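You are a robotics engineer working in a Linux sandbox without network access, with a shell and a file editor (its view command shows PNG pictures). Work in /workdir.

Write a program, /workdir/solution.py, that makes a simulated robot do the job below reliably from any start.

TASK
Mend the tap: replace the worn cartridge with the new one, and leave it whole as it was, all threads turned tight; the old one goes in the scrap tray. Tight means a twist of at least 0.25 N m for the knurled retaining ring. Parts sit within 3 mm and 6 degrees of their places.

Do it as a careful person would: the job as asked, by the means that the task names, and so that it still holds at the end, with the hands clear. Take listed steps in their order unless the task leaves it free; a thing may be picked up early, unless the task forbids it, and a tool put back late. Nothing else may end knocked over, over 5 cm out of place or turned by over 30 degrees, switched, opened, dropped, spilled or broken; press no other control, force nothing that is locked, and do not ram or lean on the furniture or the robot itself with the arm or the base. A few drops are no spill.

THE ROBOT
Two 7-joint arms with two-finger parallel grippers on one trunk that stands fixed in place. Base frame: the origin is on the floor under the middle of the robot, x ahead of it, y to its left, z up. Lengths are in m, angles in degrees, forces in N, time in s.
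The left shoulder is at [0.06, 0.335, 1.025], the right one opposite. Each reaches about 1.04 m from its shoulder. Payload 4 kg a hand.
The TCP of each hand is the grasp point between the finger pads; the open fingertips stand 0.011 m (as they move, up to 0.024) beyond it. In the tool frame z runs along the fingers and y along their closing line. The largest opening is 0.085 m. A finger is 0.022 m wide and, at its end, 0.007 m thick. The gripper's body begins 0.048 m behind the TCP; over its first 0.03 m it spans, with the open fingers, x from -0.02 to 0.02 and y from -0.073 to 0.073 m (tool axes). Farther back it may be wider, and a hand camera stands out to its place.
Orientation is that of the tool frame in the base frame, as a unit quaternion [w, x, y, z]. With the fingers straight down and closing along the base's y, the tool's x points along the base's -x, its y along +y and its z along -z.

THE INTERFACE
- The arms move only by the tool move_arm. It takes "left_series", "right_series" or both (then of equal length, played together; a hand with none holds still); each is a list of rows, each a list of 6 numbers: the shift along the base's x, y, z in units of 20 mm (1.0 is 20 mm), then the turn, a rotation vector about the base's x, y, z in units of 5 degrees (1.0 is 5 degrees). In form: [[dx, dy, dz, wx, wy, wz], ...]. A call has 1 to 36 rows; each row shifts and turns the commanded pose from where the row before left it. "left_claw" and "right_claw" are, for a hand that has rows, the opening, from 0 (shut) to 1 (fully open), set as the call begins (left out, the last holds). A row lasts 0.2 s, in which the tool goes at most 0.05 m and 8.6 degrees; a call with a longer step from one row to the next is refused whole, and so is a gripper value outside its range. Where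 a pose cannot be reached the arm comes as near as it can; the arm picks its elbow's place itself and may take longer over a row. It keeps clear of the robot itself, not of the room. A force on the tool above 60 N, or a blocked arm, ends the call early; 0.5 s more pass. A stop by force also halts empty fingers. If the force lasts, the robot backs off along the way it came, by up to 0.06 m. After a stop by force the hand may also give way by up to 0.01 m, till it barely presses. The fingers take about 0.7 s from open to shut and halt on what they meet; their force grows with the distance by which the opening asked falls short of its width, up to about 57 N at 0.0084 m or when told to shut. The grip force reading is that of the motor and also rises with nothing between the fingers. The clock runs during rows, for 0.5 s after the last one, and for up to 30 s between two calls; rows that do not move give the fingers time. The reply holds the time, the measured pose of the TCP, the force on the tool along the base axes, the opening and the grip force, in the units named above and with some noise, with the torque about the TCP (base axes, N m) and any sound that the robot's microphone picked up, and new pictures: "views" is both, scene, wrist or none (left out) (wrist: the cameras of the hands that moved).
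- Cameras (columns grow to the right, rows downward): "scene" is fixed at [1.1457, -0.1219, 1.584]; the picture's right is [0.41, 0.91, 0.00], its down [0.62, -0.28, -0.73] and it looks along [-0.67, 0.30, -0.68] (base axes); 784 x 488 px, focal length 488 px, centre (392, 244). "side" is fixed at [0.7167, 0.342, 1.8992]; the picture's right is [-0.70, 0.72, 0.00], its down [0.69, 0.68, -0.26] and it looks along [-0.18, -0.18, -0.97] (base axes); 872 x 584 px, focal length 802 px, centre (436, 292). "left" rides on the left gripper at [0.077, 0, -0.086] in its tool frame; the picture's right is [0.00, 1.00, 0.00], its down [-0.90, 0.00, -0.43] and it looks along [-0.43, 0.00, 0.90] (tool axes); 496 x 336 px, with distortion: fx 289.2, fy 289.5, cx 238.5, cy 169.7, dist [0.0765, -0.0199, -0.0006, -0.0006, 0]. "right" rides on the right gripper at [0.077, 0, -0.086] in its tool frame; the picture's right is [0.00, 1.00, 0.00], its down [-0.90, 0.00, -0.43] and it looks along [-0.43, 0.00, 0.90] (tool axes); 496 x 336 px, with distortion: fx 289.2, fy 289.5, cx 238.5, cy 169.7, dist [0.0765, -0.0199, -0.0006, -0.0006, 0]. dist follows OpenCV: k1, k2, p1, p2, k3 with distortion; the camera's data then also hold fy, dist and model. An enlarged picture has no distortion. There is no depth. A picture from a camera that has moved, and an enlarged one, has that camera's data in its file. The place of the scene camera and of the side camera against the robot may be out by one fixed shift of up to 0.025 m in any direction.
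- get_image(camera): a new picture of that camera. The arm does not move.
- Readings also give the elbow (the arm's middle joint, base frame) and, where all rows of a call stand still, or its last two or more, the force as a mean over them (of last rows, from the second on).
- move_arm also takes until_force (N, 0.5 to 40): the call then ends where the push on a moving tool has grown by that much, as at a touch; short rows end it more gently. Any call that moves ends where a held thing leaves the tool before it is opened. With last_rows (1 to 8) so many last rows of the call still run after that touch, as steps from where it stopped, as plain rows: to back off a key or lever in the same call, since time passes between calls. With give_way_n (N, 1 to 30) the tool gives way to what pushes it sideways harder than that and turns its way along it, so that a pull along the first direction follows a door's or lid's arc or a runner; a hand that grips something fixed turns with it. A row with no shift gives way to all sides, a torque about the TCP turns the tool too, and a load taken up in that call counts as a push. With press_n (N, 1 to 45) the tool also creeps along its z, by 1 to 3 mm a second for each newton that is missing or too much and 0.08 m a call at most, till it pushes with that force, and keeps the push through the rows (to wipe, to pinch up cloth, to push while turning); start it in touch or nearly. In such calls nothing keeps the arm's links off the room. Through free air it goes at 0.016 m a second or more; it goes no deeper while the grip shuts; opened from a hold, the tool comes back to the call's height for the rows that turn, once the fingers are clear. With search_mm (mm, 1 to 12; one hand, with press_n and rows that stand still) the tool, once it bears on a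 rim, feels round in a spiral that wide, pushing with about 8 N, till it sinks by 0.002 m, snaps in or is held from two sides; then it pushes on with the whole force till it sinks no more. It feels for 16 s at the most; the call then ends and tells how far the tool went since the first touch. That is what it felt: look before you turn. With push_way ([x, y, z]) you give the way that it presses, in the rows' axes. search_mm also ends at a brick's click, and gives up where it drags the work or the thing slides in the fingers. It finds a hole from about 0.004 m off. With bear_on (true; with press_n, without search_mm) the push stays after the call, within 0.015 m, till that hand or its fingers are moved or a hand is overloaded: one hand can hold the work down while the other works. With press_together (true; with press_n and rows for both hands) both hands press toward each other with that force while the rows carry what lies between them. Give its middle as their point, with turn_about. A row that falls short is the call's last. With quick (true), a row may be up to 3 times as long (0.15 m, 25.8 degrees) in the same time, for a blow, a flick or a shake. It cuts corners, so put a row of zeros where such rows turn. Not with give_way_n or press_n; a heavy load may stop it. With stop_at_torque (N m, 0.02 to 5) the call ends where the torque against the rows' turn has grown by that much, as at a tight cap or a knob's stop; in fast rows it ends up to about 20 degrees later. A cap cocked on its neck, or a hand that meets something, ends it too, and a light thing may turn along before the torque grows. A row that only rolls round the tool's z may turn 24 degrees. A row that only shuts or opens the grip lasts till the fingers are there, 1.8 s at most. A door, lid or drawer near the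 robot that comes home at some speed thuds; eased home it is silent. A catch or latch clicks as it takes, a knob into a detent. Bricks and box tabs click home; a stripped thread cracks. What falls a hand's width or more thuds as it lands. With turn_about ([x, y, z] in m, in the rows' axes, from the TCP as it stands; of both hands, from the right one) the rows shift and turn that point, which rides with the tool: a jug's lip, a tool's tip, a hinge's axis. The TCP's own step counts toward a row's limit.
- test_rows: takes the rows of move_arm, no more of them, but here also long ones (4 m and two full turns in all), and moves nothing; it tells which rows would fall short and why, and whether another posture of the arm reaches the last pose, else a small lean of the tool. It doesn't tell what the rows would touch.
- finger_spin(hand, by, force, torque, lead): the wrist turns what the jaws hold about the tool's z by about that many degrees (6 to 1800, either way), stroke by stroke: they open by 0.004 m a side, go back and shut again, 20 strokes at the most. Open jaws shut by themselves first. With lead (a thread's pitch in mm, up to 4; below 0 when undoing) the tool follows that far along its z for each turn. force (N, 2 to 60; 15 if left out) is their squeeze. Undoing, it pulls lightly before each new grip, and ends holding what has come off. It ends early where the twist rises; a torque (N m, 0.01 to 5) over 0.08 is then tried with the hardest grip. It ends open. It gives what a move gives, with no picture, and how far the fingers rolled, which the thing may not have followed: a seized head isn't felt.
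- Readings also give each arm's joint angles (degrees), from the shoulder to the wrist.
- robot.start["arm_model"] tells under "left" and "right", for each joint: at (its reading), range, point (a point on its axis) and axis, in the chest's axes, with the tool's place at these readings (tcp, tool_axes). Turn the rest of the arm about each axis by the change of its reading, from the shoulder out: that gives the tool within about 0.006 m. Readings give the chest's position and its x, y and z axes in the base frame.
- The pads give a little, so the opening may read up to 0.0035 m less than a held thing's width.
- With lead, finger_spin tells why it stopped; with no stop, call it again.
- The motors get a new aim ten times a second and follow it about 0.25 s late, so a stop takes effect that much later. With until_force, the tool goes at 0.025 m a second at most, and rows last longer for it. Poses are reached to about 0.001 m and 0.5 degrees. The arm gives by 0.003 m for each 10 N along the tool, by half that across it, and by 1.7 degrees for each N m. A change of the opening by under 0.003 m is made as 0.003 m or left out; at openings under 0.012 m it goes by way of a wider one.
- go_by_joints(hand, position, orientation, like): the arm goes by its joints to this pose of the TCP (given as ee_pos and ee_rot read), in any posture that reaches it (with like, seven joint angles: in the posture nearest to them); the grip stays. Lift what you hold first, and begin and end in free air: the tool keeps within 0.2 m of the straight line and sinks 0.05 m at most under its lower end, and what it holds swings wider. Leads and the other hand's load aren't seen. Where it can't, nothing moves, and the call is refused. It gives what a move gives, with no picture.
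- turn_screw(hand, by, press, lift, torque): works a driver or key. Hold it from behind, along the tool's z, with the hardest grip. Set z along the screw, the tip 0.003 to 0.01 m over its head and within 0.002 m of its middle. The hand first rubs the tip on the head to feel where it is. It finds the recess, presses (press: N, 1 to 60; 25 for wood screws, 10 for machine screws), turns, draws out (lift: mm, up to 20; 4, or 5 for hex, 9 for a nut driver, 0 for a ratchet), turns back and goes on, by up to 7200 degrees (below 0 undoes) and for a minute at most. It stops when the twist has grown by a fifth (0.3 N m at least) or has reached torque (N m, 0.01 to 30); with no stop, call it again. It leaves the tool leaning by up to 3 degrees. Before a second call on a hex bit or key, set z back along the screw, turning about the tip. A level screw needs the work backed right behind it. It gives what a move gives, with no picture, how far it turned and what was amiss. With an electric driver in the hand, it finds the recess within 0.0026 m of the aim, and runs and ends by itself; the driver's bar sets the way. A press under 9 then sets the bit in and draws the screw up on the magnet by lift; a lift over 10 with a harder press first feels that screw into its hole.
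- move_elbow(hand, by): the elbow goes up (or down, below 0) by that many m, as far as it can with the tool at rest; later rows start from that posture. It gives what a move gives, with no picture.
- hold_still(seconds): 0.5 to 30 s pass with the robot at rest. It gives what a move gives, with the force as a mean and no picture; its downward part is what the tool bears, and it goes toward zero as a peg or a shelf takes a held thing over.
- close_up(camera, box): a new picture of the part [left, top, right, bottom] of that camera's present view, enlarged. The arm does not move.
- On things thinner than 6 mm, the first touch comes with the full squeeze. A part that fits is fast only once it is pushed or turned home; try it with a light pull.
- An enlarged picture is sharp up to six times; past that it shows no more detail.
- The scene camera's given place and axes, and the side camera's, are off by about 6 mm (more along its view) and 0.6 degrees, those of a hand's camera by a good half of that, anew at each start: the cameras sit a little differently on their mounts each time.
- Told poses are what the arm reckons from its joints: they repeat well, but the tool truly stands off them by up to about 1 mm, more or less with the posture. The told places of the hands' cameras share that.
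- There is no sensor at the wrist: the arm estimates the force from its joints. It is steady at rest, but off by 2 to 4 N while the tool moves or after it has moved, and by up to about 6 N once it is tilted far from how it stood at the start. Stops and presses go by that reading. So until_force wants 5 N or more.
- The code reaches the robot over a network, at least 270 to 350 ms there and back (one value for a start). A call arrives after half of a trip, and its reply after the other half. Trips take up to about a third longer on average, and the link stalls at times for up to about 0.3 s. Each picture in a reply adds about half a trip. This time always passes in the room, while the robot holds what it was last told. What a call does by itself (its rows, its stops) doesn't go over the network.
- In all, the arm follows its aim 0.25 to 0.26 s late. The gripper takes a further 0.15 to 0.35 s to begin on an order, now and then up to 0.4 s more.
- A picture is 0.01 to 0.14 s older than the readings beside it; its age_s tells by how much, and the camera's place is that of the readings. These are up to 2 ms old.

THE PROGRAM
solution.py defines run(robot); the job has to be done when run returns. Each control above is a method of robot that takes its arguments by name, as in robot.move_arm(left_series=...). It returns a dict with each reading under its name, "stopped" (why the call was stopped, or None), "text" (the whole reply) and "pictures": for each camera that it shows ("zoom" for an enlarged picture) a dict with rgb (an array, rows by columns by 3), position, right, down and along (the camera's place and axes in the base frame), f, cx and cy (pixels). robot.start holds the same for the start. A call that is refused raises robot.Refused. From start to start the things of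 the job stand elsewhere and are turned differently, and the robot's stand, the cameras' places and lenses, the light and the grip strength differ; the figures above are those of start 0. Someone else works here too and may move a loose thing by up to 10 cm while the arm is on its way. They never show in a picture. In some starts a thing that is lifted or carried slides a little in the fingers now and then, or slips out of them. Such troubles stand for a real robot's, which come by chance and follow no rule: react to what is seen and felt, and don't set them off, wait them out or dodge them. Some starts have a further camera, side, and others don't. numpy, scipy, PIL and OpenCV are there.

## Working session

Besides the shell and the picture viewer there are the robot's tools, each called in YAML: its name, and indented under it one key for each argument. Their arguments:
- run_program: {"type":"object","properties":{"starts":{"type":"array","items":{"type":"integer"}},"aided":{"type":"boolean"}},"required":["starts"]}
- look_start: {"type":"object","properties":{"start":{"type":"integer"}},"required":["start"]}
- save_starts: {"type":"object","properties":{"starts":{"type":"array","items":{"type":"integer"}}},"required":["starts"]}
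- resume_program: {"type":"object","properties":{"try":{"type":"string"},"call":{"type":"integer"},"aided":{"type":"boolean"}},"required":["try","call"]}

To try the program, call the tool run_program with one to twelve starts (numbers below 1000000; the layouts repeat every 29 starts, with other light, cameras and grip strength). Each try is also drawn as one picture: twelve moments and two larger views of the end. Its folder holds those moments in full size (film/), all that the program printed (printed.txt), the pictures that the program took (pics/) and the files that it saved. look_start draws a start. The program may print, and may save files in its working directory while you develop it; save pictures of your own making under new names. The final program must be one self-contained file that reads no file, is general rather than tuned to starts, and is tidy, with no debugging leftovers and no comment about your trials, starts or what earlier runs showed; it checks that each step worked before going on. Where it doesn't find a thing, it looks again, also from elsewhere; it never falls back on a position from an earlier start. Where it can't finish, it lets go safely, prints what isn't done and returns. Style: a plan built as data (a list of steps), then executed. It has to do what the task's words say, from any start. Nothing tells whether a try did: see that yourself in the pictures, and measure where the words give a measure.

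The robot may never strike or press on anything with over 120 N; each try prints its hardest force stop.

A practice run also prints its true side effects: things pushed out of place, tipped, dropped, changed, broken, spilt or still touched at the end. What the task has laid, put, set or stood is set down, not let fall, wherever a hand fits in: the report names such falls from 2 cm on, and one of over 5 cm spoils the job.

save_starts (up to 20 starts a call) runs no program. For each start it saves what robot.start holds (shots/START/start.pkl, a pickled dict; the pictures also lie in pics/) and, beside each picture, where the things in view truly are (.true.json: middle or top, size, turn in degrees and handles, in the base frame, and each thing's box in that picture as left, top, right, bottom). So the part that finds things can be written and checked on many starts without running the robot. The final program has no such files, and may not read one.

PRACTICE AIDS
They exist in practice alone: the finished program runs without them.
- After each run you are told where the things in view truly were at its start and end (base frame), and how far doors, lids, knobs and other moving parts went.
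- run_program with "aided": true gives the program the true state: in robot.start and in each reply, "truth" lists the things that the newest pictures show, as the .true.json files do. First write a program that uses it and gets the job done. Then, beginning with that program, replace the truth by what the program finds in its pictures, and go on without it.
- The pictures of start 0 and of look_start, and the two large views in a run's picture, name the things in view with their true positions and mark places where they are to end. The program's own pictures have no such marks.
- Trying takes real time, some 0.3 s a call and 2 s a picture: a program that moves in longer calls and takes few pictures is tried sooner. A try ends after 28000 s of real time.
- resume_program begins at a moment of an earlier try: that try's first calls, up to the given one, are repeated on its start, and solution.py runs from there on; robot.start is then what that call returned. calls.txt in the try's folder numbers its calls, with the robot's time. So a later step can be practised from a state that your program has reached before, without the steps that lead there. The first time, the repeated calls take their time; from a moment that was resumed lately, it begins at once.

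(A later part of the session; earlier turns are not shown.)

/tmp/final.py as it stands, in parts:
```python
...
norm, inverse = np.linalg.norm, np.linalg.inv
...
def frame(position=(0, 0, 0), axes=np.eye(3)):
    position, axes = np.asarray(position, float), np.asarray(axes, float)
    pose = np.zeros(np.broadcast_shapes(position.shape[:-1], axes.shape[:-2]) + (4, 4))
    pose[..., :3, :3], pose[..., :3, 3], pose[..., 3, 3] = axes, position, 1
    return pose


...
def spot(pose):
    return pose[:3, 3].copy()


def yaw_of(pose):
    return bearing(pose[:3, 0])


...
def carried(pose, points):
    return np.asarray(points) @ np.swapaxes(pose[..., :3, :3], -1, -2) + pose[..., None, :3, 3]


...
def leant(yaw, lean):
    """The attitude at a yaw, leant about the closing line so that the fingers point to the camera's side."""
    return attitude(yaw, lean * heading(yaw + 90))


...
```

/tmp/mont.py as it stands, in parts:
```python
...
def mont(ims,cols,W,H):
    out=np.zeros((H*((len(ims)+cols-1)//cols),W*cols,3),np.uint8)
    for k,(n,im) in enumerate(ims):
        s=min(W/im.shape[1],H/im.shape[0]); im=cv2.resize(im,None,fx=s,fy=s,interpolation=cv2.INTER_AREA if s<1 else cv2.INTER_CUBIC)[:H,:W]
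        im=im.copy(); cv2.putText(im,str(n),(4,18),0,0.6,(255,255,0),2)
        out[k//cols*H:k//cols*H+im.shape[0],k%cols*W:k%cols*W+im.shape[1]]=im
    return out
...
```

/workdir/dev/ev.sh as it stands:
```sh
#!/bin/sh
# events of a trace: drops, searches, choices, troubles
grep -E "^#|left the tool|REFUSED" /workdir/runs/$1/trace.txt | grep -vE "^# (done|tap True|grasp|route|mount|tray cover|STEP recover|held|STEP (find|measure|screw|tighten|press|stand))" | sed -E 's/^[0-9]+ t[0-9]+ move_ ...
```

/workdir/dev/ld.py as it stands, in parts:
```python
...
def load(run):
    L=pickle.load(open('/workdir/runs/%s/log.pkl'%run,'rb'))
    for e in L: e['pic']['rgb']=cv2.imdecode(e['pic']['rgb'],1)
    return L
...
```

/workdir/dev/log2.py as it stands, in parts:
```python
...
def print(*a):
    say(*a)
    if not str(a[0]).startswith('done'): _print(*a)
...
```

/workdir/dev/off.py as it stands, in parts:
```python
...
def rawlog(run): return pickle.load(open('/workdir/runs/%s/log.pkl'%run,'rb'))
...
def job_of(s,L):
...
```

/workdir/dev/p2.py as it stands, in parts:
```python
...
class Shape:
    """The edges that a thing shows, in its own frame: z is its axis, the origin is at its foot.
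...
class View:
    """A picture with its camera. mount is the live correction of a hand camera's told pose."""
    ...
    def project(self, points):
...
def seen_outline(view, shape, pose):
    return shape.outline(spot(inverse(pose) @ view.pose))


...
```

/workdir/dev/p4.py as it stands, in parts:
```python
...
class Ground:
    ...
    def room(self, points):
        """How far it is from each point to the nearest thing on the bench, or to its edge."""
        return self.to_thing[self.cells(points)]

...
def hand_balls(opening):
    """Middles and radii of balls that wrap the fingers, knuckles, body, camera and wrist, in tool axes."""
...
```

```bash
cd /workdir && awk -F' ' '($1+0>=318 && $1+0<=345)' runs/032_start38/trace.txt | cut -c1-330; python - <<'E'
import pickle,numpy as np
s=pickle.load(open('shots/0/start.pkl','rb')); print(s['arm_model']['left']['range'])
E
```

```text
318 close_up right [pic 107]
319 t673 move_arm series=[7.5, -0.7, 0.0, -0.2, -2.0, -0.0] claw=0.841 -> [0.7271, -0.3945, 1.0652] y175.0 l5.9 F[-0.8, 0.9, 1.8] Tz-0.06 w0.0712 g0 j3 -39 
320 t675 move_arm series=[0.0, 0.0, -132.0, -0.0, 0.0, 0.0] -> [0.7269, -0.3949, 0.9335] y174.8 l5.9 F[0.6, 0.8, 1.1] Tz0.15 w0.0712 g0 j3 -42 
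321 get_image right [pic 108]
322 close_up right [pic 109]
323 t677 move_arm series=[2.0, -0.2, -19.8, -0.0, -0.0, -0.0] -> [0.7287, -0.395, 0.9135] y174.8 l5.9 F[0.1, -1.1, 1.0] Tz0.18 w0.0712 g0 j3 -42 
324 t680 move_arm force=7 series=[4.2, -0.4, -39.8, 0.0, -0.0, -0.0] -> [0.7329, -0.3951, 0.8732] y174.8 l5.9 F[-0.6, 0.7, 1.3] Tz0.22 w0.0712 g0 j3 -42 
325 t682 move_arm series=[0.0, 0.0, 0.0, 0.0, 0.0, 0.0] claw=0.0 -> [0.733, -0.3948, 0.8737] y174.8 l5.9 F[-0.2, 0.5, 1.6] Tz0.20 w0.0492 g46 j3 -42 
326 t684 move_arm series=[0.0, 0.0, 59.9, 0.0, 0.0, 0.0] -> [0.7322, -0.3943, 0.9334] y174.8 l5.9 F[-0.7, -0.8, 1.0] Tz0.17 w0.0388 g0 j3 -43 ['stopped in row 6 (right hand): the held thing left the tool; the commanded pose is now the measured one']
327 t687 move_arm series=[0.0, 0.0, 0.0, 0.0, 0.0, 0.0] claw=0.824 -> [0.7323, -0.3943, 0.9334] y174.8 l5.9 F[-0.7, -1.0, 0.9] Tz0.15 w0.0708 g0 j3 -43 
328 t689 move_arm series=[0.0, 0.0, 55.0, 0.0, 0.0, 0.0] -> [0.7323, -0.3942, 0.9882] y175.0 l5.9 F[-0.2, -0.4, 0.8] Tz0.09 w0.0708 g0 j3 -44 
329 t690 move_arm series=[0.0, 0.0, 76.9, -0.3, -4.0, 0.0] -> [0.7323, -0.3943, 1.0655] y174.9 l10.0 F[-0.4, -1.0, 0.7] Tz0.20 w0.0708 g0 j3 -46 
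330 t692 move_elbo by=0.2 -> [0.7324, -0.3944, 1.0651] y174.9 l9.9 F[0.1, 1.0, 0.1] Tz0.09 w0.0708 g0 j3 -37 ['right hand out of reach, approached as far as the arm can: row 1']
331 t696 move_arm series=[-98.7, 194.6, 62.4, 2.9, -3.8, -105.0] claw=1.0 -> [0.6329, -0.1995, 1.1284] y69.3 l10.5 F[0.2, 1.3, 0.5] Tz0.22 w0.0852 g0 j3 -22 
332 get_image right [pic 110]
333 t698 move_arm series=[19.5, -60.0, -59.6, 23.4, 6.0, 35.6] claw=1.0 -> [0.6519, -0.2599, 1.0691] y105.5 l13.7 F[1.3, -1.1, 0.6] Tz0.24 w0.0852 g0 j3 -46 
334 get_image right [pic 111]
335 t701 move_elbo by=0.2 -> [0.6519, -0.2596, 1.069] y105.4 l13.6 F[0.5, -0.3, 1.2] Tz0.18 w0.0852 g0 j3 -25 ['right hand out of reach, approached as far as the arm can: row 1']
336 t704 move_arm series=[-6.1, 29.1, 28.4, -10.9, -13.4, 84.0] claw=1.0 -> [0.646, -0.2307, 1.0974] y-170.1 l0.4 F[1.4, 0.6, -0.5] Tz0.06 w0.0852 g0 j3 -47 
337 get_image right [pic 112]
338 t707 move_elbo by=0.2 -> [0.6458, -0.2309, 1.0976] y-170.2 l0.4 F[0.4, -1.1, -0.1] Tz0.09 w0.0852 g0 j3 -34 ['right hand out of reach, approached as far as the arm can: row 1']
339 t709 move_arm series=[1.7, -29.8, -29.5, 14.9, -8.9, 84.7] claw=1.0 -> [0.6442, -0.2375, 1.0891] y-150.7 l3.0 F[-0.5, -0.5, -0.5] Tz0.21 w0.0852 g0 j3 -100 ['right hand out of reach, approached as far as the arm can: row 3 (row 3: joint 6, 7 at its end (1 is at the sh']
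340 t710 move_arm series=[3.3, -23.2, -21.0, 11.4, -8.4, 65.1] claw=1.0 -> [0.643, -0.2373, 1.0882] y-150.2 l3.6 F[0.3, -0.1, 0.6] Tz0.22 w0.0852 g0 j3 -100 ['right hand out of reach, approached as far as the arm can: row 1 (row 1: joint 6, 7 at its end (1 is at the sh']
341 t711 move_arm series=[4.5, -23.4, -20.1, 10.9, -8.8, 64.6] claw=1.0 -> [0.643, -0.2373, 1.088] y-149.1 l3.6 F[-0.8, 0.5, 0.0] Tz0.21 w0.0852 g0 j3 -102 ['right hand out of reach, approached as far as the arm can: row 1 (row 1: joint 6, 7 at its end (1 is at the sh']
342 t713 move_arm series=[0.0, 0.0, 0.0, 0.0, 0.0, 0.0] claw=1.0 -> [0.643, -0.2373, 1.0882] y-149.1 l3.6 F[-0.9, 0.4, 0.0] Tz0.19 w0.0852 g0 j3 -102 
343 t714 move_elbo by=0.2 -> [0.643, -0.2373, 1.0881] y-149.1 l3.6 F[-0.7, 0.4, -0.1] Tz0.20 w0.0852 g0 j3 -102 ['right hand out of reach, approached as far as the arm can: row 1']
344 t718 move_arm series=[-9.3, 37.5, 39.4, -8.9, -11.0, -140.9] claw=1.0 -> [0.6335, -0.1998, 1.1278] y69.6 l10.8 F[-0.8, 0.7, 1.9] Tz0.16 w0.0852 g0 j3 -64 
345 get_image right [pic 113]
[[-175.0, 175.0], [-126.0, 126.0], [-175.0, 175.0], [2.0, 145.0], [-175.0, 175.0], [-117.0, 117.0], [-175.0, 175.0]]
```

```bash
cd /workdir && grep -n "out of reach, approached" runs/03[012]_*/trace.txt | grep -v move_elbo | sed -E 's/^runs\/([0-9_a-z]+).*\(row [0-9]+: ([^(]*).*/\1 \2/' | cut -c1-80 | sort | uniq -c; grep -E "^(33[0-9]|34[0-4]) " runs/032_start38/calls.txt | cut -c1-200 | head -5; cat dev/log.py | cut -c1-260
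```

```text
     18 032_start38 joint 6, 7 at its end 
330 691.9 s move_elbow
331 695.7 s move_arm
332 696.0 s get_image
333 698.5 s move_arm
334 698.9 s get_image


# ---- practice logging (not part of the final program)
import pickle as _pk, time as _tm
_LOG=[]; _TRUE={}; _TAG=['']
class _Spy:
    def __init__(s,robot):
        s._r=robot; s.Refused=robot.Refused; s.start=dict(robot.start); s.n=0; s.last={}
        if 'arm_model' not in s.start:
            s.start['arm_model']=_pk.load(open('/workdir/shots/0/start.pkl','rb'))['arm_model']
        s._keep('start',{},robot.start)
    def _keep(s,name,k,r):
        T={t['name']:t for t in r.get('truth',[])}; _TRUE.update(T)
        if 'clock' in r and 'left_ee_pos' in r: s.last={a:b for a,b in r.items() if a not in('pictures','truth','arm_model')}
        for c,p in r.get('pictures',{}).items():
            q=dict(p); q['rgb']=cv2.imencode('.png',p['rgb'])[1]
            _LOG.append(dict(n=s.n,tag=_TAG[0],cam=k.get('camera',c),zoom=c=='zoom',pic=q,truth=T,reply=s.last))
    def __getattr__(s,name):
        f=getattr(s._r,name)
        def g(**k):
            s.n+=1
            try: r=f(**k)
            except s.Refused as e:
                _CALLS.append('%d %s REFUSED %s'%(s.n,name,e)); raise
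            s._keep(name,k,r)
            h=k.get('hand') or ('left' if 'left_series' in k else 'right' if 'right_series' in k else None)
            if h and h+'_ee_pos' in r:
                P=frame(r[h+'_ee_pos'],Rotation.from_quat(np.roll(r[h+'_ee_rot'],-1)).as_matrix()); y,l=yaw_and_lean(P)
                ex=[l_[:110] for l_ in r['text'].split('\n') if not l_.startswith(('clock','left_','right_','chest','left joints allow','right joints allow')) and 'changed by as much' not in l_]
                o={a:(np.round(np.sum(b,0)*[20,20,20,5,5,5],1).tolist() if 'series' in a else round(b,3) if isinstance(b,float) else b) for a,b in k.items() if a not in('hand','position','orientation','like')}
                _CALLS.append('%d t%.0f %s %s -> %s y%.1f l%.1f F%s Tz%.2f w%.4f g%.0f j3 %.0f %s'%(s.n,r['clock'],name[:9],' '.join('%s=%s'%(a.split('_')[-1],b) for a,b in o.items()),r[h+'_ee_pos'],wrap(y),norm(l),r[h+'_ft_force'],r[h+'_wrist_torque'][2],r[h+
            else: _CALLS.append('%d %s %s [pic %d]'%(s.n,name,k.get('camera',''),len(_LOG)-1))
            return r
        return g
_CALLS=[]
def say(*a):
    t=' '.join(str(x) for x in a); _CALLS.append('# '+t)
_run=run
def run(robot):
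    try: _run(_Spy(robot))
    finally:
        _pk.dump(_LOG,open('log.pkl','wb')); open('trace.txt','w').write('\n'.join(_CALLS)+'\n')
```

```bash
cd /workdir && for r in 42 45; do echo "== $r"; sh dev/ev.sh 032_start$r 135 | grep -vE "^(make_out.* 0\.[0-3][0-9] |find .* None)" | head -75; done
```

```text
== 42
find new [0.86] tilt 0.0 err [-0.2, -0.8, 0.7] true tilt 0 
STEP put_aside handle after call 32
find handle [0.81] tilt 0.0 err [-1.1, -1.4, -0.2] true tilt 0 yaw err 0.4 over seat -0.9
pin  handle [0.82] tilt 0.0 err [-0.5, -0.9, -0.1] true tilt 0 yaw err -0.7 over seat -0.8
place handle [-0.164, -0.044, 0.025] tilt 0 inland 0.190 reach 0.58 room 0.052 crowd 0.006
DROP at [0.617, -0.396, 0.936]
pull the handle off: dropped on purpose
STEP put_aside handle after call 51
make_out handle at [-0.202, 0.018] 0.62 35s tilt 126.1 err [-0.5, -1.2, 0.2] true tilt 128 yaw err 2.9 [(0.62, 126), (0.43, 54), (0.33,
choice handle [-0.213, 0.042, 0.035] twist 29 lean 2 crowd 0.023
pin  handle [0.73] tilt 126.9 err [-1.4, -0.8, -0.9] true tilt 128 yaw err 0.1 
place handle tilt 90 inland 0.090 reach 0.66 room 0.080 crowd 0.010
pull the handle off: the handle is not to be seen
STEP put_aside handle after call 171
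make_out handle at [0.324, 0.021] 0.56 31s tilt 88.4 err [-0.9, 0.9, 0.2] true tilt 88 yaw err 56.3 [(0.56, 88), (0.28, 95), (0.24, 156
choice handle [0.335, 0.027, 0.04] twist -88 lean 2 crowd 0.000
pin  handle [0.59] tilt 87.2 err [-1.8, -0.2, -0.3] true tilt 88 yaw err -18.6 
place handle [-0.148, -0.06, 0.041] tilt 90 inland 0.206 reach 0.60 room 0.058 crowd 0.001
find handle [0.57] tilt 88.5 err [-0.5, -0.3, 0.5] true tilt 88 yaw err -13.4 
pull the handle off: the handle is not to be seen
STEP put_aside handle after call 303
make_out handle at [-0.154, -0.068] 0.47 31s tilt 85.1 err [-0.5, -0.6, 0.0] true tilt 88 yaw err -9.4 [(0.47, 85), (0.26, 150), (0.25,
choice handle [-0.148, -0.06, 0.041] twist -29 lean 46 crowd 0.017
pin  handle [0.54] tilt 85.1 err [-0.5, 0.2, 0.9] true tilt 88 yaw err 6.1 
place handle tilt 0 inland 0.154 reach 0.66 room 0.075 crowd 0.004
find handle [0.74] tilt 0.0 err [-0.8, -0.2, 0.6] true tilt 0 yaw err 0.5 
STEP put_aside ring after call 380
find ring [0.68] tilt 0.0 err [-0.4, -0.2, 1.3] true tilt 0 over seat 0.9
pin  ring [0.68] tilt 0.0 err [-0.1, -0.2, 1.7] true tilt 0 over seat 1.2
place ring [-0.148, -0.06, 0.009] tilt 0 inland 0.206 reach 0.60 room 0.058 crowd 0.000
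DROP at [0.665, -0.265, 1.04]
unscrew the ring: dropped on purpose
STEP put_aside ring after call 431
make_out ring at [-0.014, -0.157] 0.68 30s tilt 7.9 err [-0.8, -0.3, 0.1] true tilt 8 [(0.68, 7), (0.45, 177)]
choice ring [-0.013, -0.162, 0.012] twist 0 lean 6 crowd 0.024
pin  ring [0.82] tilt 7.2 err [-0.3, -0.2, 1.7] true tilt 8 
place ring [-0.148, -0.075, 0.009] tilt 0 inland 0.220 reach 0.61 room 0.062 crowd 0.000
find ring [0.81] tilt 0.0 err [-0.2, -0.6, 0.6] true tilt 0 
STEP scrap worn after call 497
find worn [0.79] tilt 0.0 err [-0.7, -0.5, 1.4] true tilt 0 over seat 0.7
pin  worn [0.84] tilt 0.0 err [-0.7, -0.6, 1.4] true tilt 0 over seat 0.7
DROP at [0.644, -0.362, 1.037]
put the worn in the scrap tray: dropped on purpose
STEP scrap worn after call 516
make_out worn at [-0.094, -0.048] 0.75 32s tilt 44.2 err [-0.3, 0.5, 1.1] true tilt 44 [(0.75, 44), (0.35, 150), (0.31, 126)]
find worn [0.8] tilt 44.3 err [-0.4, 0.6, 0.8] true tilt 44 
choice worn [-0.087, -0.047, 0.034] twist -80 lean 0 crowd 0.026
pin  worn [0.8] tilt 44.3 err [-0.1, -0.0, 1.6] true tilt 44 
STEP set_on new after call 576
find new [0.82] tilt 0.0 err [-1.2, -0.4, -0.3] true tilt 0 
choice new [-0.227, 0.077, 0.032] twist 40 lean 0 crowd 0.025
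pin  new [0.84] tilt 0.0 err [-1.1, -0.6, -0.1] true tilt 0 
DROP at [0.676, -0.364, 1.058]
put the new in: dropped on purpose
STEP set_on new after call 590
make_out new at [-0.098, -0.054] 0.78 32s tilt 81.4 err [-1.3, 0.1, 0.5] true tilt 81 [(0.78, 81), (0.37, 107), (0.28, 144)]
choice new [-0.1, -0.053, 0.021] twist 111 lean 30 crowd 0.018
pin  new [0.78] tilt 81.4 err [-1.6, -0.1, 1.4] true tilt 81 
place new [-0.148, 0.004, 0.018] tilt 90 inland 0.142 reach 0.53 room 0.058 crowd 0.001
find new [0.81] tilt 90.5 err [-0.9, -1.0, 0.6] true tilt 90 
choice new [-0.144, 0.012, 0.018] twist -121 lean -34 crowd 0.005
pin  new [0.86] tilt 90.6 err [-1.1, -1.2, 0.3] true tilt 90 
put the new in: the fingers met something on their way to the new
STEP set_on new after call 658
find new [0.8] tilt 90.6 err [-0.9, -0.8, 0.5] true tilt 90 
choice new [-0.143, 0.012, 0.018] twist 59 lean 54 crowd 0.021
pin  new [0.89] tilt 90.7 err [-1.1, -0.5, -0.4] true tilt 90 
place new tilt 0 inland 0.238 reach 0.67 room 0.058 crowd 0.008
find new [0.84] tilt 0.0 err [-0.6, -0.1, -0.1] true tilt 0 
choice new [0.14, -0.09, 0.031] twist 0 lean 6 crowd 0.000
pin  new [0.85] tilt 0.0 err [-0.4, -0.1, 0.2] true tilt 0 
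find new [0.86] tilt 0.0 err [0.2, -0.4, 2.7] true tilt 0 over seat 2.0
STEP set_on ring after call 705
make_out ring at [-0.18, -0.036] 0.77 27s tilt 0.5 err [-0.4, -0.8, 0.7] true tilt 0 [(0.77, 0), (0.43, 179)]
choice ring [-0.178, -0.033, 0.009] twist -60 lean 0 crowd 0.000
== 45
find new [0.89] tilt 0.0 err [-0.7, 1.3, -1.4] true tilt 0 
STEP put_aside handle after call 33
find handle [0.77] tilt 0.0 err [-0.3, 0.5, -1.6] true tilt 0 yaw err 0.5 over seat -0.2
pin  handle [0.85] tilt 0.0 err [0.2, 0.3, -1.5] true tilt 0 yaw err -0.9 over seat -0.1
place handle [-0.153, 0.056, 0.025] tilt 0 inland 0.090 reach 0.49 room 0.059 crowd 0.006
SLIP [0.6462, 0.0172, 1.0389]
pull the handle off: it slipped out of the fingers
STEP put_aside handle after call 48
make_out handle at [-0.1, -0.135] 0.68 37s tilt 161.7 err [-0.4, 0.8, -1.4] true tilt 162 yaw err -1.2 [(0.68, 161), (0.42, 19), (0.41,
choice handle [-0.116, -0.148, 0.016] twist 27 lean 6 crowd 0.038
pin  handle [0.72] tilt 162.0 err [-0.1, 0.9, -2.4] true tilt 162 yaw err 0.1 
place handle [-0.153, 0.056, 0.009] tilt 180 inland 0.090 reach 0.49 room 0.059 crowd 0.002
find handle [0.77] tilt 179.7 err [0.0, 1.2, -3.9] true tilt 180 yaw err 0.4 
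find handle [0.74] tilt 179.8 err [-0.6, 1.3, -4.2] true tilt 180 yaw err -0.9 
choice handle [-0.151, 0.058, 0.006] twist 89 lean 50 crowd 0.036
pin  handle [0.86] tilt 178.5 err [0.9, 1.9, -4.3] true tilt 180 yaw err 0.2 
place handle [-0.153, 0.056, 0.02] tilt 90 inland 0.090 reach 0.49 room 0.059 crowd 0.072
find handle [0.62] tilt 88.8 err [-0.3, 0.4, 1.0] true tilt 90 yaw err 0.6 
find handle [0.68] tilt 87.4 err [0.1, 0.1, 1.5] true tilt 90 yaw err 1.8 
choice handle [-0.149, 0.053, 0.019] twist -93 lean -30 crowd 0.020
pin  handle [0.71] tilt 89.7 err [0.1, 0.4, -1.1] true tilt 90 yaw err -0.3 
place handle [-0.153, 0.056, 0.018] tilt 90 inland 0.090 reach 0.49 room 0.059 crowd 0.015
SLIP [0.457, 0.0781, 0.9357]
pull the handle off: it slipped out of the fingers
STEP put_aside handle after call 140
make_out handle at [-0.136, 0.073] 0.55 33s tilt 88.9 err [-1.6, 1.6, -5.4] true tilt 90 yaw err -0.8 [(0.55, 88), (0.37, 93), (0.28, 1
choice handle [-0.142, 0.055, 0.012] twist 79 lean 50 crowd 0.031
pin  handle [0.62] tilt 89.8 err [-0.9, 1.7, -5.3] true tilt 90 yaw err -0.2 
pull the handle off: the fingers met something on their way to the handle
STEP put_aside handle after call 214
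find handle [0.68] tilt 86.7 err [-1.7, 1.2, -7.1] true tilt 90 yaw err 1.1 
choice handle [-0.141, 0.056, 0.011] twist -98 lean -30 crowd 0.034
pin  handle [0.73] tilt 89.7 err [-0.3, 1.1, -4.9] true tilt 90 yaw err 0.2 
place handle [-0.153, 0.056, 0.018] tilt 90 inland 0.090 reach 0.49 room 0.059 crowd 0.017
make_out handle at [-0.16, 0.078] 0.59 31s tilt 90.3 err [-0.2, 0.9, -2.2] true tilt 90 yaw err 0.9 [(0.59, 90), (0.37, 93), (0.29, 101
find handle [0.68] tilt 93.9 err [-0.9, 2.0, -5.5] true tilt 90 yaw err 0.2 
choice handle [-0.151, 0.058, 0.011] twist -63 lean -10 crowd 0.001
pin  handle [0.66] tilt 89.8 err [-0.4, 0.8, -5.3] true tilt 90 yaw err 0.1 
place handle [-0.153, 0.056, 0.018] tilt 90 inland 0.090 reach 0.49 room 0.059 crowd 0.000
pull the handle off: the handle does not come to rest at the right height
place handle tilt 90 inland 0.104 reach 0.69 room 0.065 crowd 0.000
pull the handle off: the handle does not come to rest at the right height
place handle [-0.22, -0.102, 0.018] tilt 90 inland 0.147 reach 0.64 room 0.042 crowd 0.003
STEP put_aside handle after call 336
make_out handle at [-0.209, -0.091] 0.44 30s tilt 86.3 err [-2.8, 1.4, -5.0] true tilt 90 yaw err -2.5 [(0.44, 86), (0.35, 162), (0.28,
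choice handle [-0.223, -0.1, 0.013] twist -125 lean -30 crowd 0.036
pin  handle [0.76] tilt 89.7 err [-0.1, 1.2, -4.4] true tilt 90 yaw err 0.3 
place handle [-0.209, -0.091, 0.017] tilt 90 inland 0.160 reach 0.63 room 0.040 crowd 0.020
find handle [0.57] tilt 90.3 err [-0.8, 1.2, -2.4] true tilt 90 yaw err -0.5 
find handle [0.63] tilt 90.5 err [-0.2, 1.5, -3.6] true tilt 90 yaw err 0.2 
choice handle [-0.211, -0.089, 0.014] twist -122 lean -34 crowd 0.047
pin  handle [0.85] tilt 89.8 err [0.4, 1.1, -2.8] true tilt 90 yaw err -0.6 
place handle tilt 0 inland 0.092 reach 0.63 room 0.044 crowd 0.096
find handle [0.76] tilt 0.0 err [-0.5, 0.5, -1.6] true tilt 0 yaw err -1.6 
STEP put_aside ring after call 449
find ring [0.69] tilt 0.0 err [0.2, 0.9, -0.1] true tilt 0 over seat 1.5
pin  ring [0.64] tilt 0.0 err [0.1, 0.9, 0.1] true tilt 0 over seat 1.8
place ring [-0.198, -0.102, 0.009] tilt 0 inland 0.168 reach 0.64 room 0.046 crowd 0.008
DROP at [0.646, 0.062, 1.037]
unscrew the ring: dropped on purpose
STEP put_aside ring after call 501
make_out ring at [-0.023, -0.144] 0.71 32s tilt 170.8 err [-0.5, 0.6, -2.0] true tilt 169 [(0.71, 170), (0.51, 4), (0.37, 21)]
choice ring [-0.007, -0.147, 0.015] twist 60 lean 50 crowd 0.034
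pin  ring [0.79] tilt 169.7 err [-0.5, 0.6, -0.3] true tilt 169 
place ring [-0.209, -0.091, 0.025] tilt 90 inland 0.160 reach 0.63 room 0.040 crowd 0.065
make_out ring at [-0.219, -0.078] 0.71 32s tilt 90.1 err [-0.4, 0.5, -2.5] true tilt 90 [(0.71, 90), (0.33, 102), (0.32, 147)]
find ring [0.66] tilt 89.8 err [0.3, -0.4, -1.5] true tilt 90 
choice ring [-0.215, -0.078, 0.025] twist -78 lean 22 crowd 0.043
pin  ring [0.64] tilt 85.1 err [-2.0, 3.7, 0.6] true tilt 90 
place ring [-0.209, -0.091, 0.025] tilt 90 inland 0.160 reach 0.63 room 0.040 crowd 0.014
make_out ring at [-0.211, -0.095] 0.64 29s tilt 88.5 err [-0.4, 1.0, -2.0] true tilt 90 [(0.64, 88), (0.33, 145), (0.28, 20)]
make_out ring at [-0.211, -0.095] 0.66 29s tilt 88.5 err [-0.3, 0.9, -2.1] true tilt 90 [(0.66, 88), (0.32, 145), (0.29, 23)]
choice ring [-0.207, -0.094, 0.025] twist -120 lean -34 crowd 0.045
pin  ring [0.86] tilt 90.4 err [-0.3, 0.6, -2.0] true tilt 90 
place ring [-0.221, -0.102, 0.009] tilt 0 inland 0.147 reach 0.64 room 0.041 crowd 0.074
```

```bash
cd /workdir && awk -F' ' '($1+0>=648 && $1+0<=658)' runs/032_start42/trace.txt | cut -c1-250; cat > /tmp/v2.py <<'E'
import sys; sys.path[:0]=['/workdir/dev']
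from off import *
ims=[]
for run in ('032_start39','032_start35'):
    st=pickle.load(open(f'/workdir/runs/{run}/states.pkl','rb')); s=st[sorted(st)[1]]
    O=pickle.load(open(f'/workdir/runs/{run}/old.pkl','rb'))
    tip=np.array([0.17,0,0.1]); sh=Shape(bars=[((0.02, 0, 0.075), (0.187, 0, 0.113), 0.014)])
    V=[View(p,s['mount'],t) for p,t in O]
    V=[v for v in V if (np.abs(v.project(carried(s['tap'],[tip]))[0]-[248,168])<[235,160]).all()]
    V.sort(key=lambda v:-abs(spot(inverse(s['tap'])@v.pose)[1]))
    for v in V[:3]:
        im=cv2.resize(v.rgb.astype(np.uint8),None,fx=4,fy=4,interpolation=cv2.INTER_CUBIC)
        for p in v.project(carried(s['tap'],seen_outline(v,sh,s['tap'])[0])): cv2.circle(im,tuple((4*p+1.5).round().astype(int).tolist()),1,(0,255,0),-1)
        for u in (0.16,0.18,0.2):
            for z in (0.06,0.08,0.1): 
                p=v.project(carried(s['tap'],[[u,0,z]]))[0]; cv2.circle(im,tuple((4*p+1.5).round().astype(int).tolist()),3,(255,0,0) if z>0.09 else (255,255,0) if z>0.07 else (0,128,255),-1)
        c=(4*v.project(carried(s['tap'],[tip]))[0]).astype(int); x0=int(np.clip(c[0]-300,0,1984-600)); y0=int(np.clip(c[1]-250,0,1344-500)); ims.append(im[y0:y0+500,x0:x0+600])
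mont(ims,3,'/tmp/v/m.png',['']*len(ims),W=500,H=416)
E
python /tmp/v2.py
```

```text
648 t1513 move_arm series=[-39.4, -46.7, 0.0, 47.1, 11.5, -113.1] claw=0.541 -> [0.5511, -0.4263, 1.0652] y57.7 l34.5 F[0.6, 0.9, -1.1] Tz-0.10 w0.0464 g0 j3 22 
649 t1515 move_arm series=[-0.0, 0.0, -134.0, -0.0, -0.0, 0.0] -> [0.5507, -0.4266, 0.9311] y57.9 l34.4 F[1.9, 0.4, 0.8] Tz0.06 w0.0464 g0 j3 20 
650 get_image right [pic 276]
651 close_up right [pic 277]
652 t1517 move_arm series=[6.1, 9.2, -16.8, 0.0, 0.0, 0.5] -> [0.5562, -0.4163, 0.9146] y58.4 l34.5 F[2.6, 0.3, -1.0] Tz0.18 w0.0464 g0 j3 19 
653 t1520 move_arm force=7 series=[11.6, 19.1, -33.2, 0.0, -0.0, -0.0] -> [0.5658, -0.4046, 0.8936] y58.4 l34.5 F[1.5, 0.4, 0.5] Tz0.14 w0.0460 g0 j3 19 
654 t1522 move_arm force=7 series=[3.1, 7.7, -12.0, -0.5, 0.1, 0.2] -> [0.5653, -0.4044, 0.8924] y58.3 l34.5 F[2.5, -0.2, -0.6] Tz0.10 w0.0464 g0 j3 19 
655 t1524 move_arm series=[0.0, 0.0, 0.0, 0.0, 0.0, 0.0] claw=0.824 -> [0.5647, -0.4042, 0.8925] y58.7 l34.3 F[2.4, 0.6, -0.5] Tz0.13 w0.0706 g0 j3 19 
656 t1526 move_arm series=[-12.1, -19.2, 33.0, 0.0, 0.0, 0.0] -> [0.5526, -0.4236, 0.9256] y58.7 l34.2 F[1.2, 0.3, -0.6] Tz0.03 w0.0706 g0 j3 21 
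657 t1528 move_arm series=[0.0, 0.0, 55.2, 0.0, 0.0, 0.0] -> [0.5527, -0.4233, 0.9802] y58.7 l34.2 F[1.6, 0.6, -1.9] Tz-0.01 w0.0706 g0 j3 22 
658 t1530 move_arm series=[0.0, 0.0, 85.1, -0.0, -0.0, 0.0] -> [0.5528, -0.4228, 1.0655] y58.6 l34.1 F[0.9, 0.5, -0.7] Tz-0.08 w0.0706 g0 j3 23 
```

View /tmp/v/m.png

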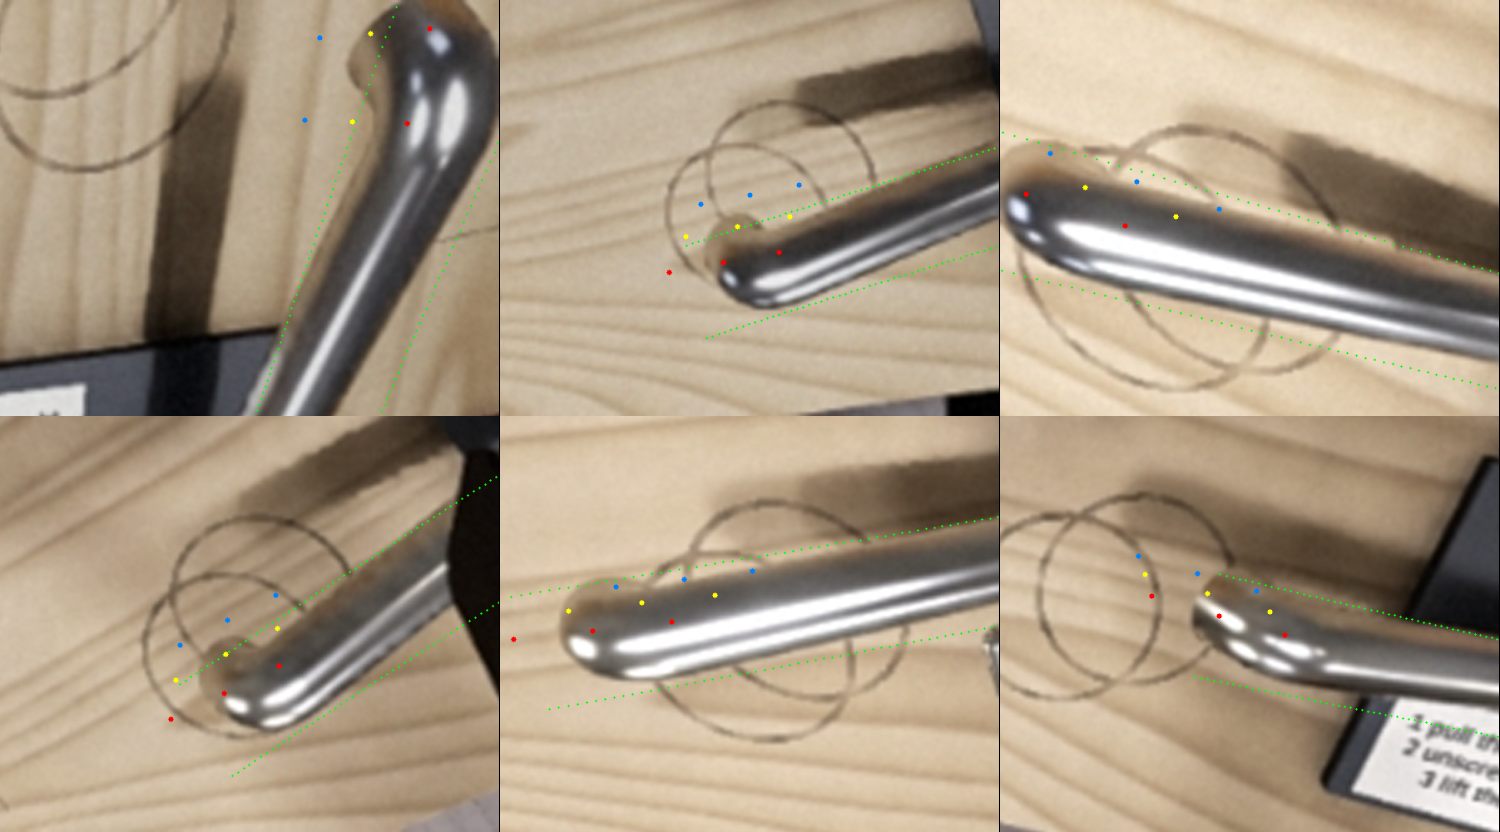

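```bash
cd /workdir && cat > /tmp/v3.py <<'E'
import sys; sys.path[:0]=['/workdir/dev']
from off import *
run='032_start42'; st=pickle.load(open(f'/workdir/runs/{run}/states.pkl','rb')); s=st[658]; L=rawlog(run); j=job_of(s,L)
tool=frame([0.5653,-0.4044,0.8924],leant(58.3,-34.5)); m,r=hand_balls(0.046); b=carried(tool,m)
for p,q,mm in zip(b,r,m): print(mm,np.round(carried(inverse(j.tap),[p])[0],3),q,'room %.3f'%j.ground.room(p))
print({p.name:np.round(carried(inverse(j.tap),[spot(x)])[0],3).tolist() for p,x in j.poses.items()},'tray',np.round(carried(inverse(j.tap),[spot(j.tray)])[0],3),yaw_of(j.tray)-yaw_of(j.tap))
for e in L[276:277]: print([(n,np.round(carried(inverse(j.tap),[t['centre']])[0],3).tolist(),t['size']) for n,t in e['truth'].items()])
E
python /tmp/v3.py; ls runs/032_start42 | head -30; ls runs/032_start42/film
```

```text
[ 0.    -0.028  0.01 ] [-0.184  0.002  0.034] 0.012 room 0.058
[0.    0.028 0.01 ] [-0.155  0.05   0.034] 0.012 room 0.064
[ 0.    -0.037 -0.018] [-0.202  0.003  0.057] 0.018 room 0.042
[ 0.     0.037 -0.018] [-0.163  0.066  0.057] 0.018 room 0.074
[ 0.    -0.055 -0.055] [-0.229 -0.001  0.087] 0.022 room 0.012
[ 0.     0.055 -0.055] [-0.172  0.092  0.087] 0.022 room 0.052
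[ 0.08  -0.02  -0.095] [-0.287  0.075  0.075] 0.028 room 0.030
[ 0.08   0.02  -0.095] [-0.266  0.109  0.075] 0.028 room 0.035
[ 0.    0.   -0.09] [-0.217  0.056  0.116] 0.045 room 0.050
[ 0.    0.   -0.15] [-0.246  0.073  0.166] 0.048 room 0.052
[ 0.    0.   -0.21] [-0.275  0.091  0.215] 0.048 room 0.028
{'handle': [0.251, -0.02, -0.0], 'ring': [-0.148, -0.076, 0.0], 'worn cartridge': [-0.308, -0.047, 0.022], 'new cartridge': [-0.117, -0.004, 0.018]} tray [-0.275 -0.054  0.   ] -67.99263754448083
calls.txt
film
film.png
log.pkl
my_changes_139.png
my_changes_163.png
my_changes_208.png
my_changes_237.png
my_changes_265.png
my_changes_305.png
my_changes_37.png
my_changes_60.png
my_changes_96.png
my_ground_1.png
my_ground_10.png
my_ground_11.png
my_ground_12.png
my_ground_13.png
my_ground_14.png
my_ground_2.png
my_ground_3.png
my_ground_4.png
my_ground_5.png
my_ground_6.png
my_ground_7.png
my_ground_8.png
my_ground_9.png
old.pkl
pics
printed.txt
00_0s.png
01_51s.png
02_106s.png
03_149s.png
04_250s.png
05_430s.png
06_675s.png
07_890s.png
08_1099s.png
09_1285s.png
10_1594s.png
11_1981s.pngTraceback (most recent call last):
  File "/tmp/v3.py", line 7, in <module>
    for e in L[276:277]: print([(n,np.round(carried(inverse(j.tap),[t['centre']])[0],3).tolist(),t['size']) for n,t in e['truth'].items()])
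                                                                    ~^^^^^^^^^^
KeyError: 'centre'
```

```bash
cd /workdir && cat > /tmp/v4.py <<'E'
import sys; sys.path[:0]=['/workdir/dev']
from off import *
L=rawlog(sys.argv[1]); ks=[int(a) for a in sys.argv[2:]]
mont([cv2.imdecode(L[k]['pic']['rgb'],1) for k in ks],min(3,len(ks)),'/tmp/v/m.png',[str(k) for k in ks],W=496,H=336)
E
python /tmp/v4.py 032_start42 274 276 278
```

```text
(no output)
```

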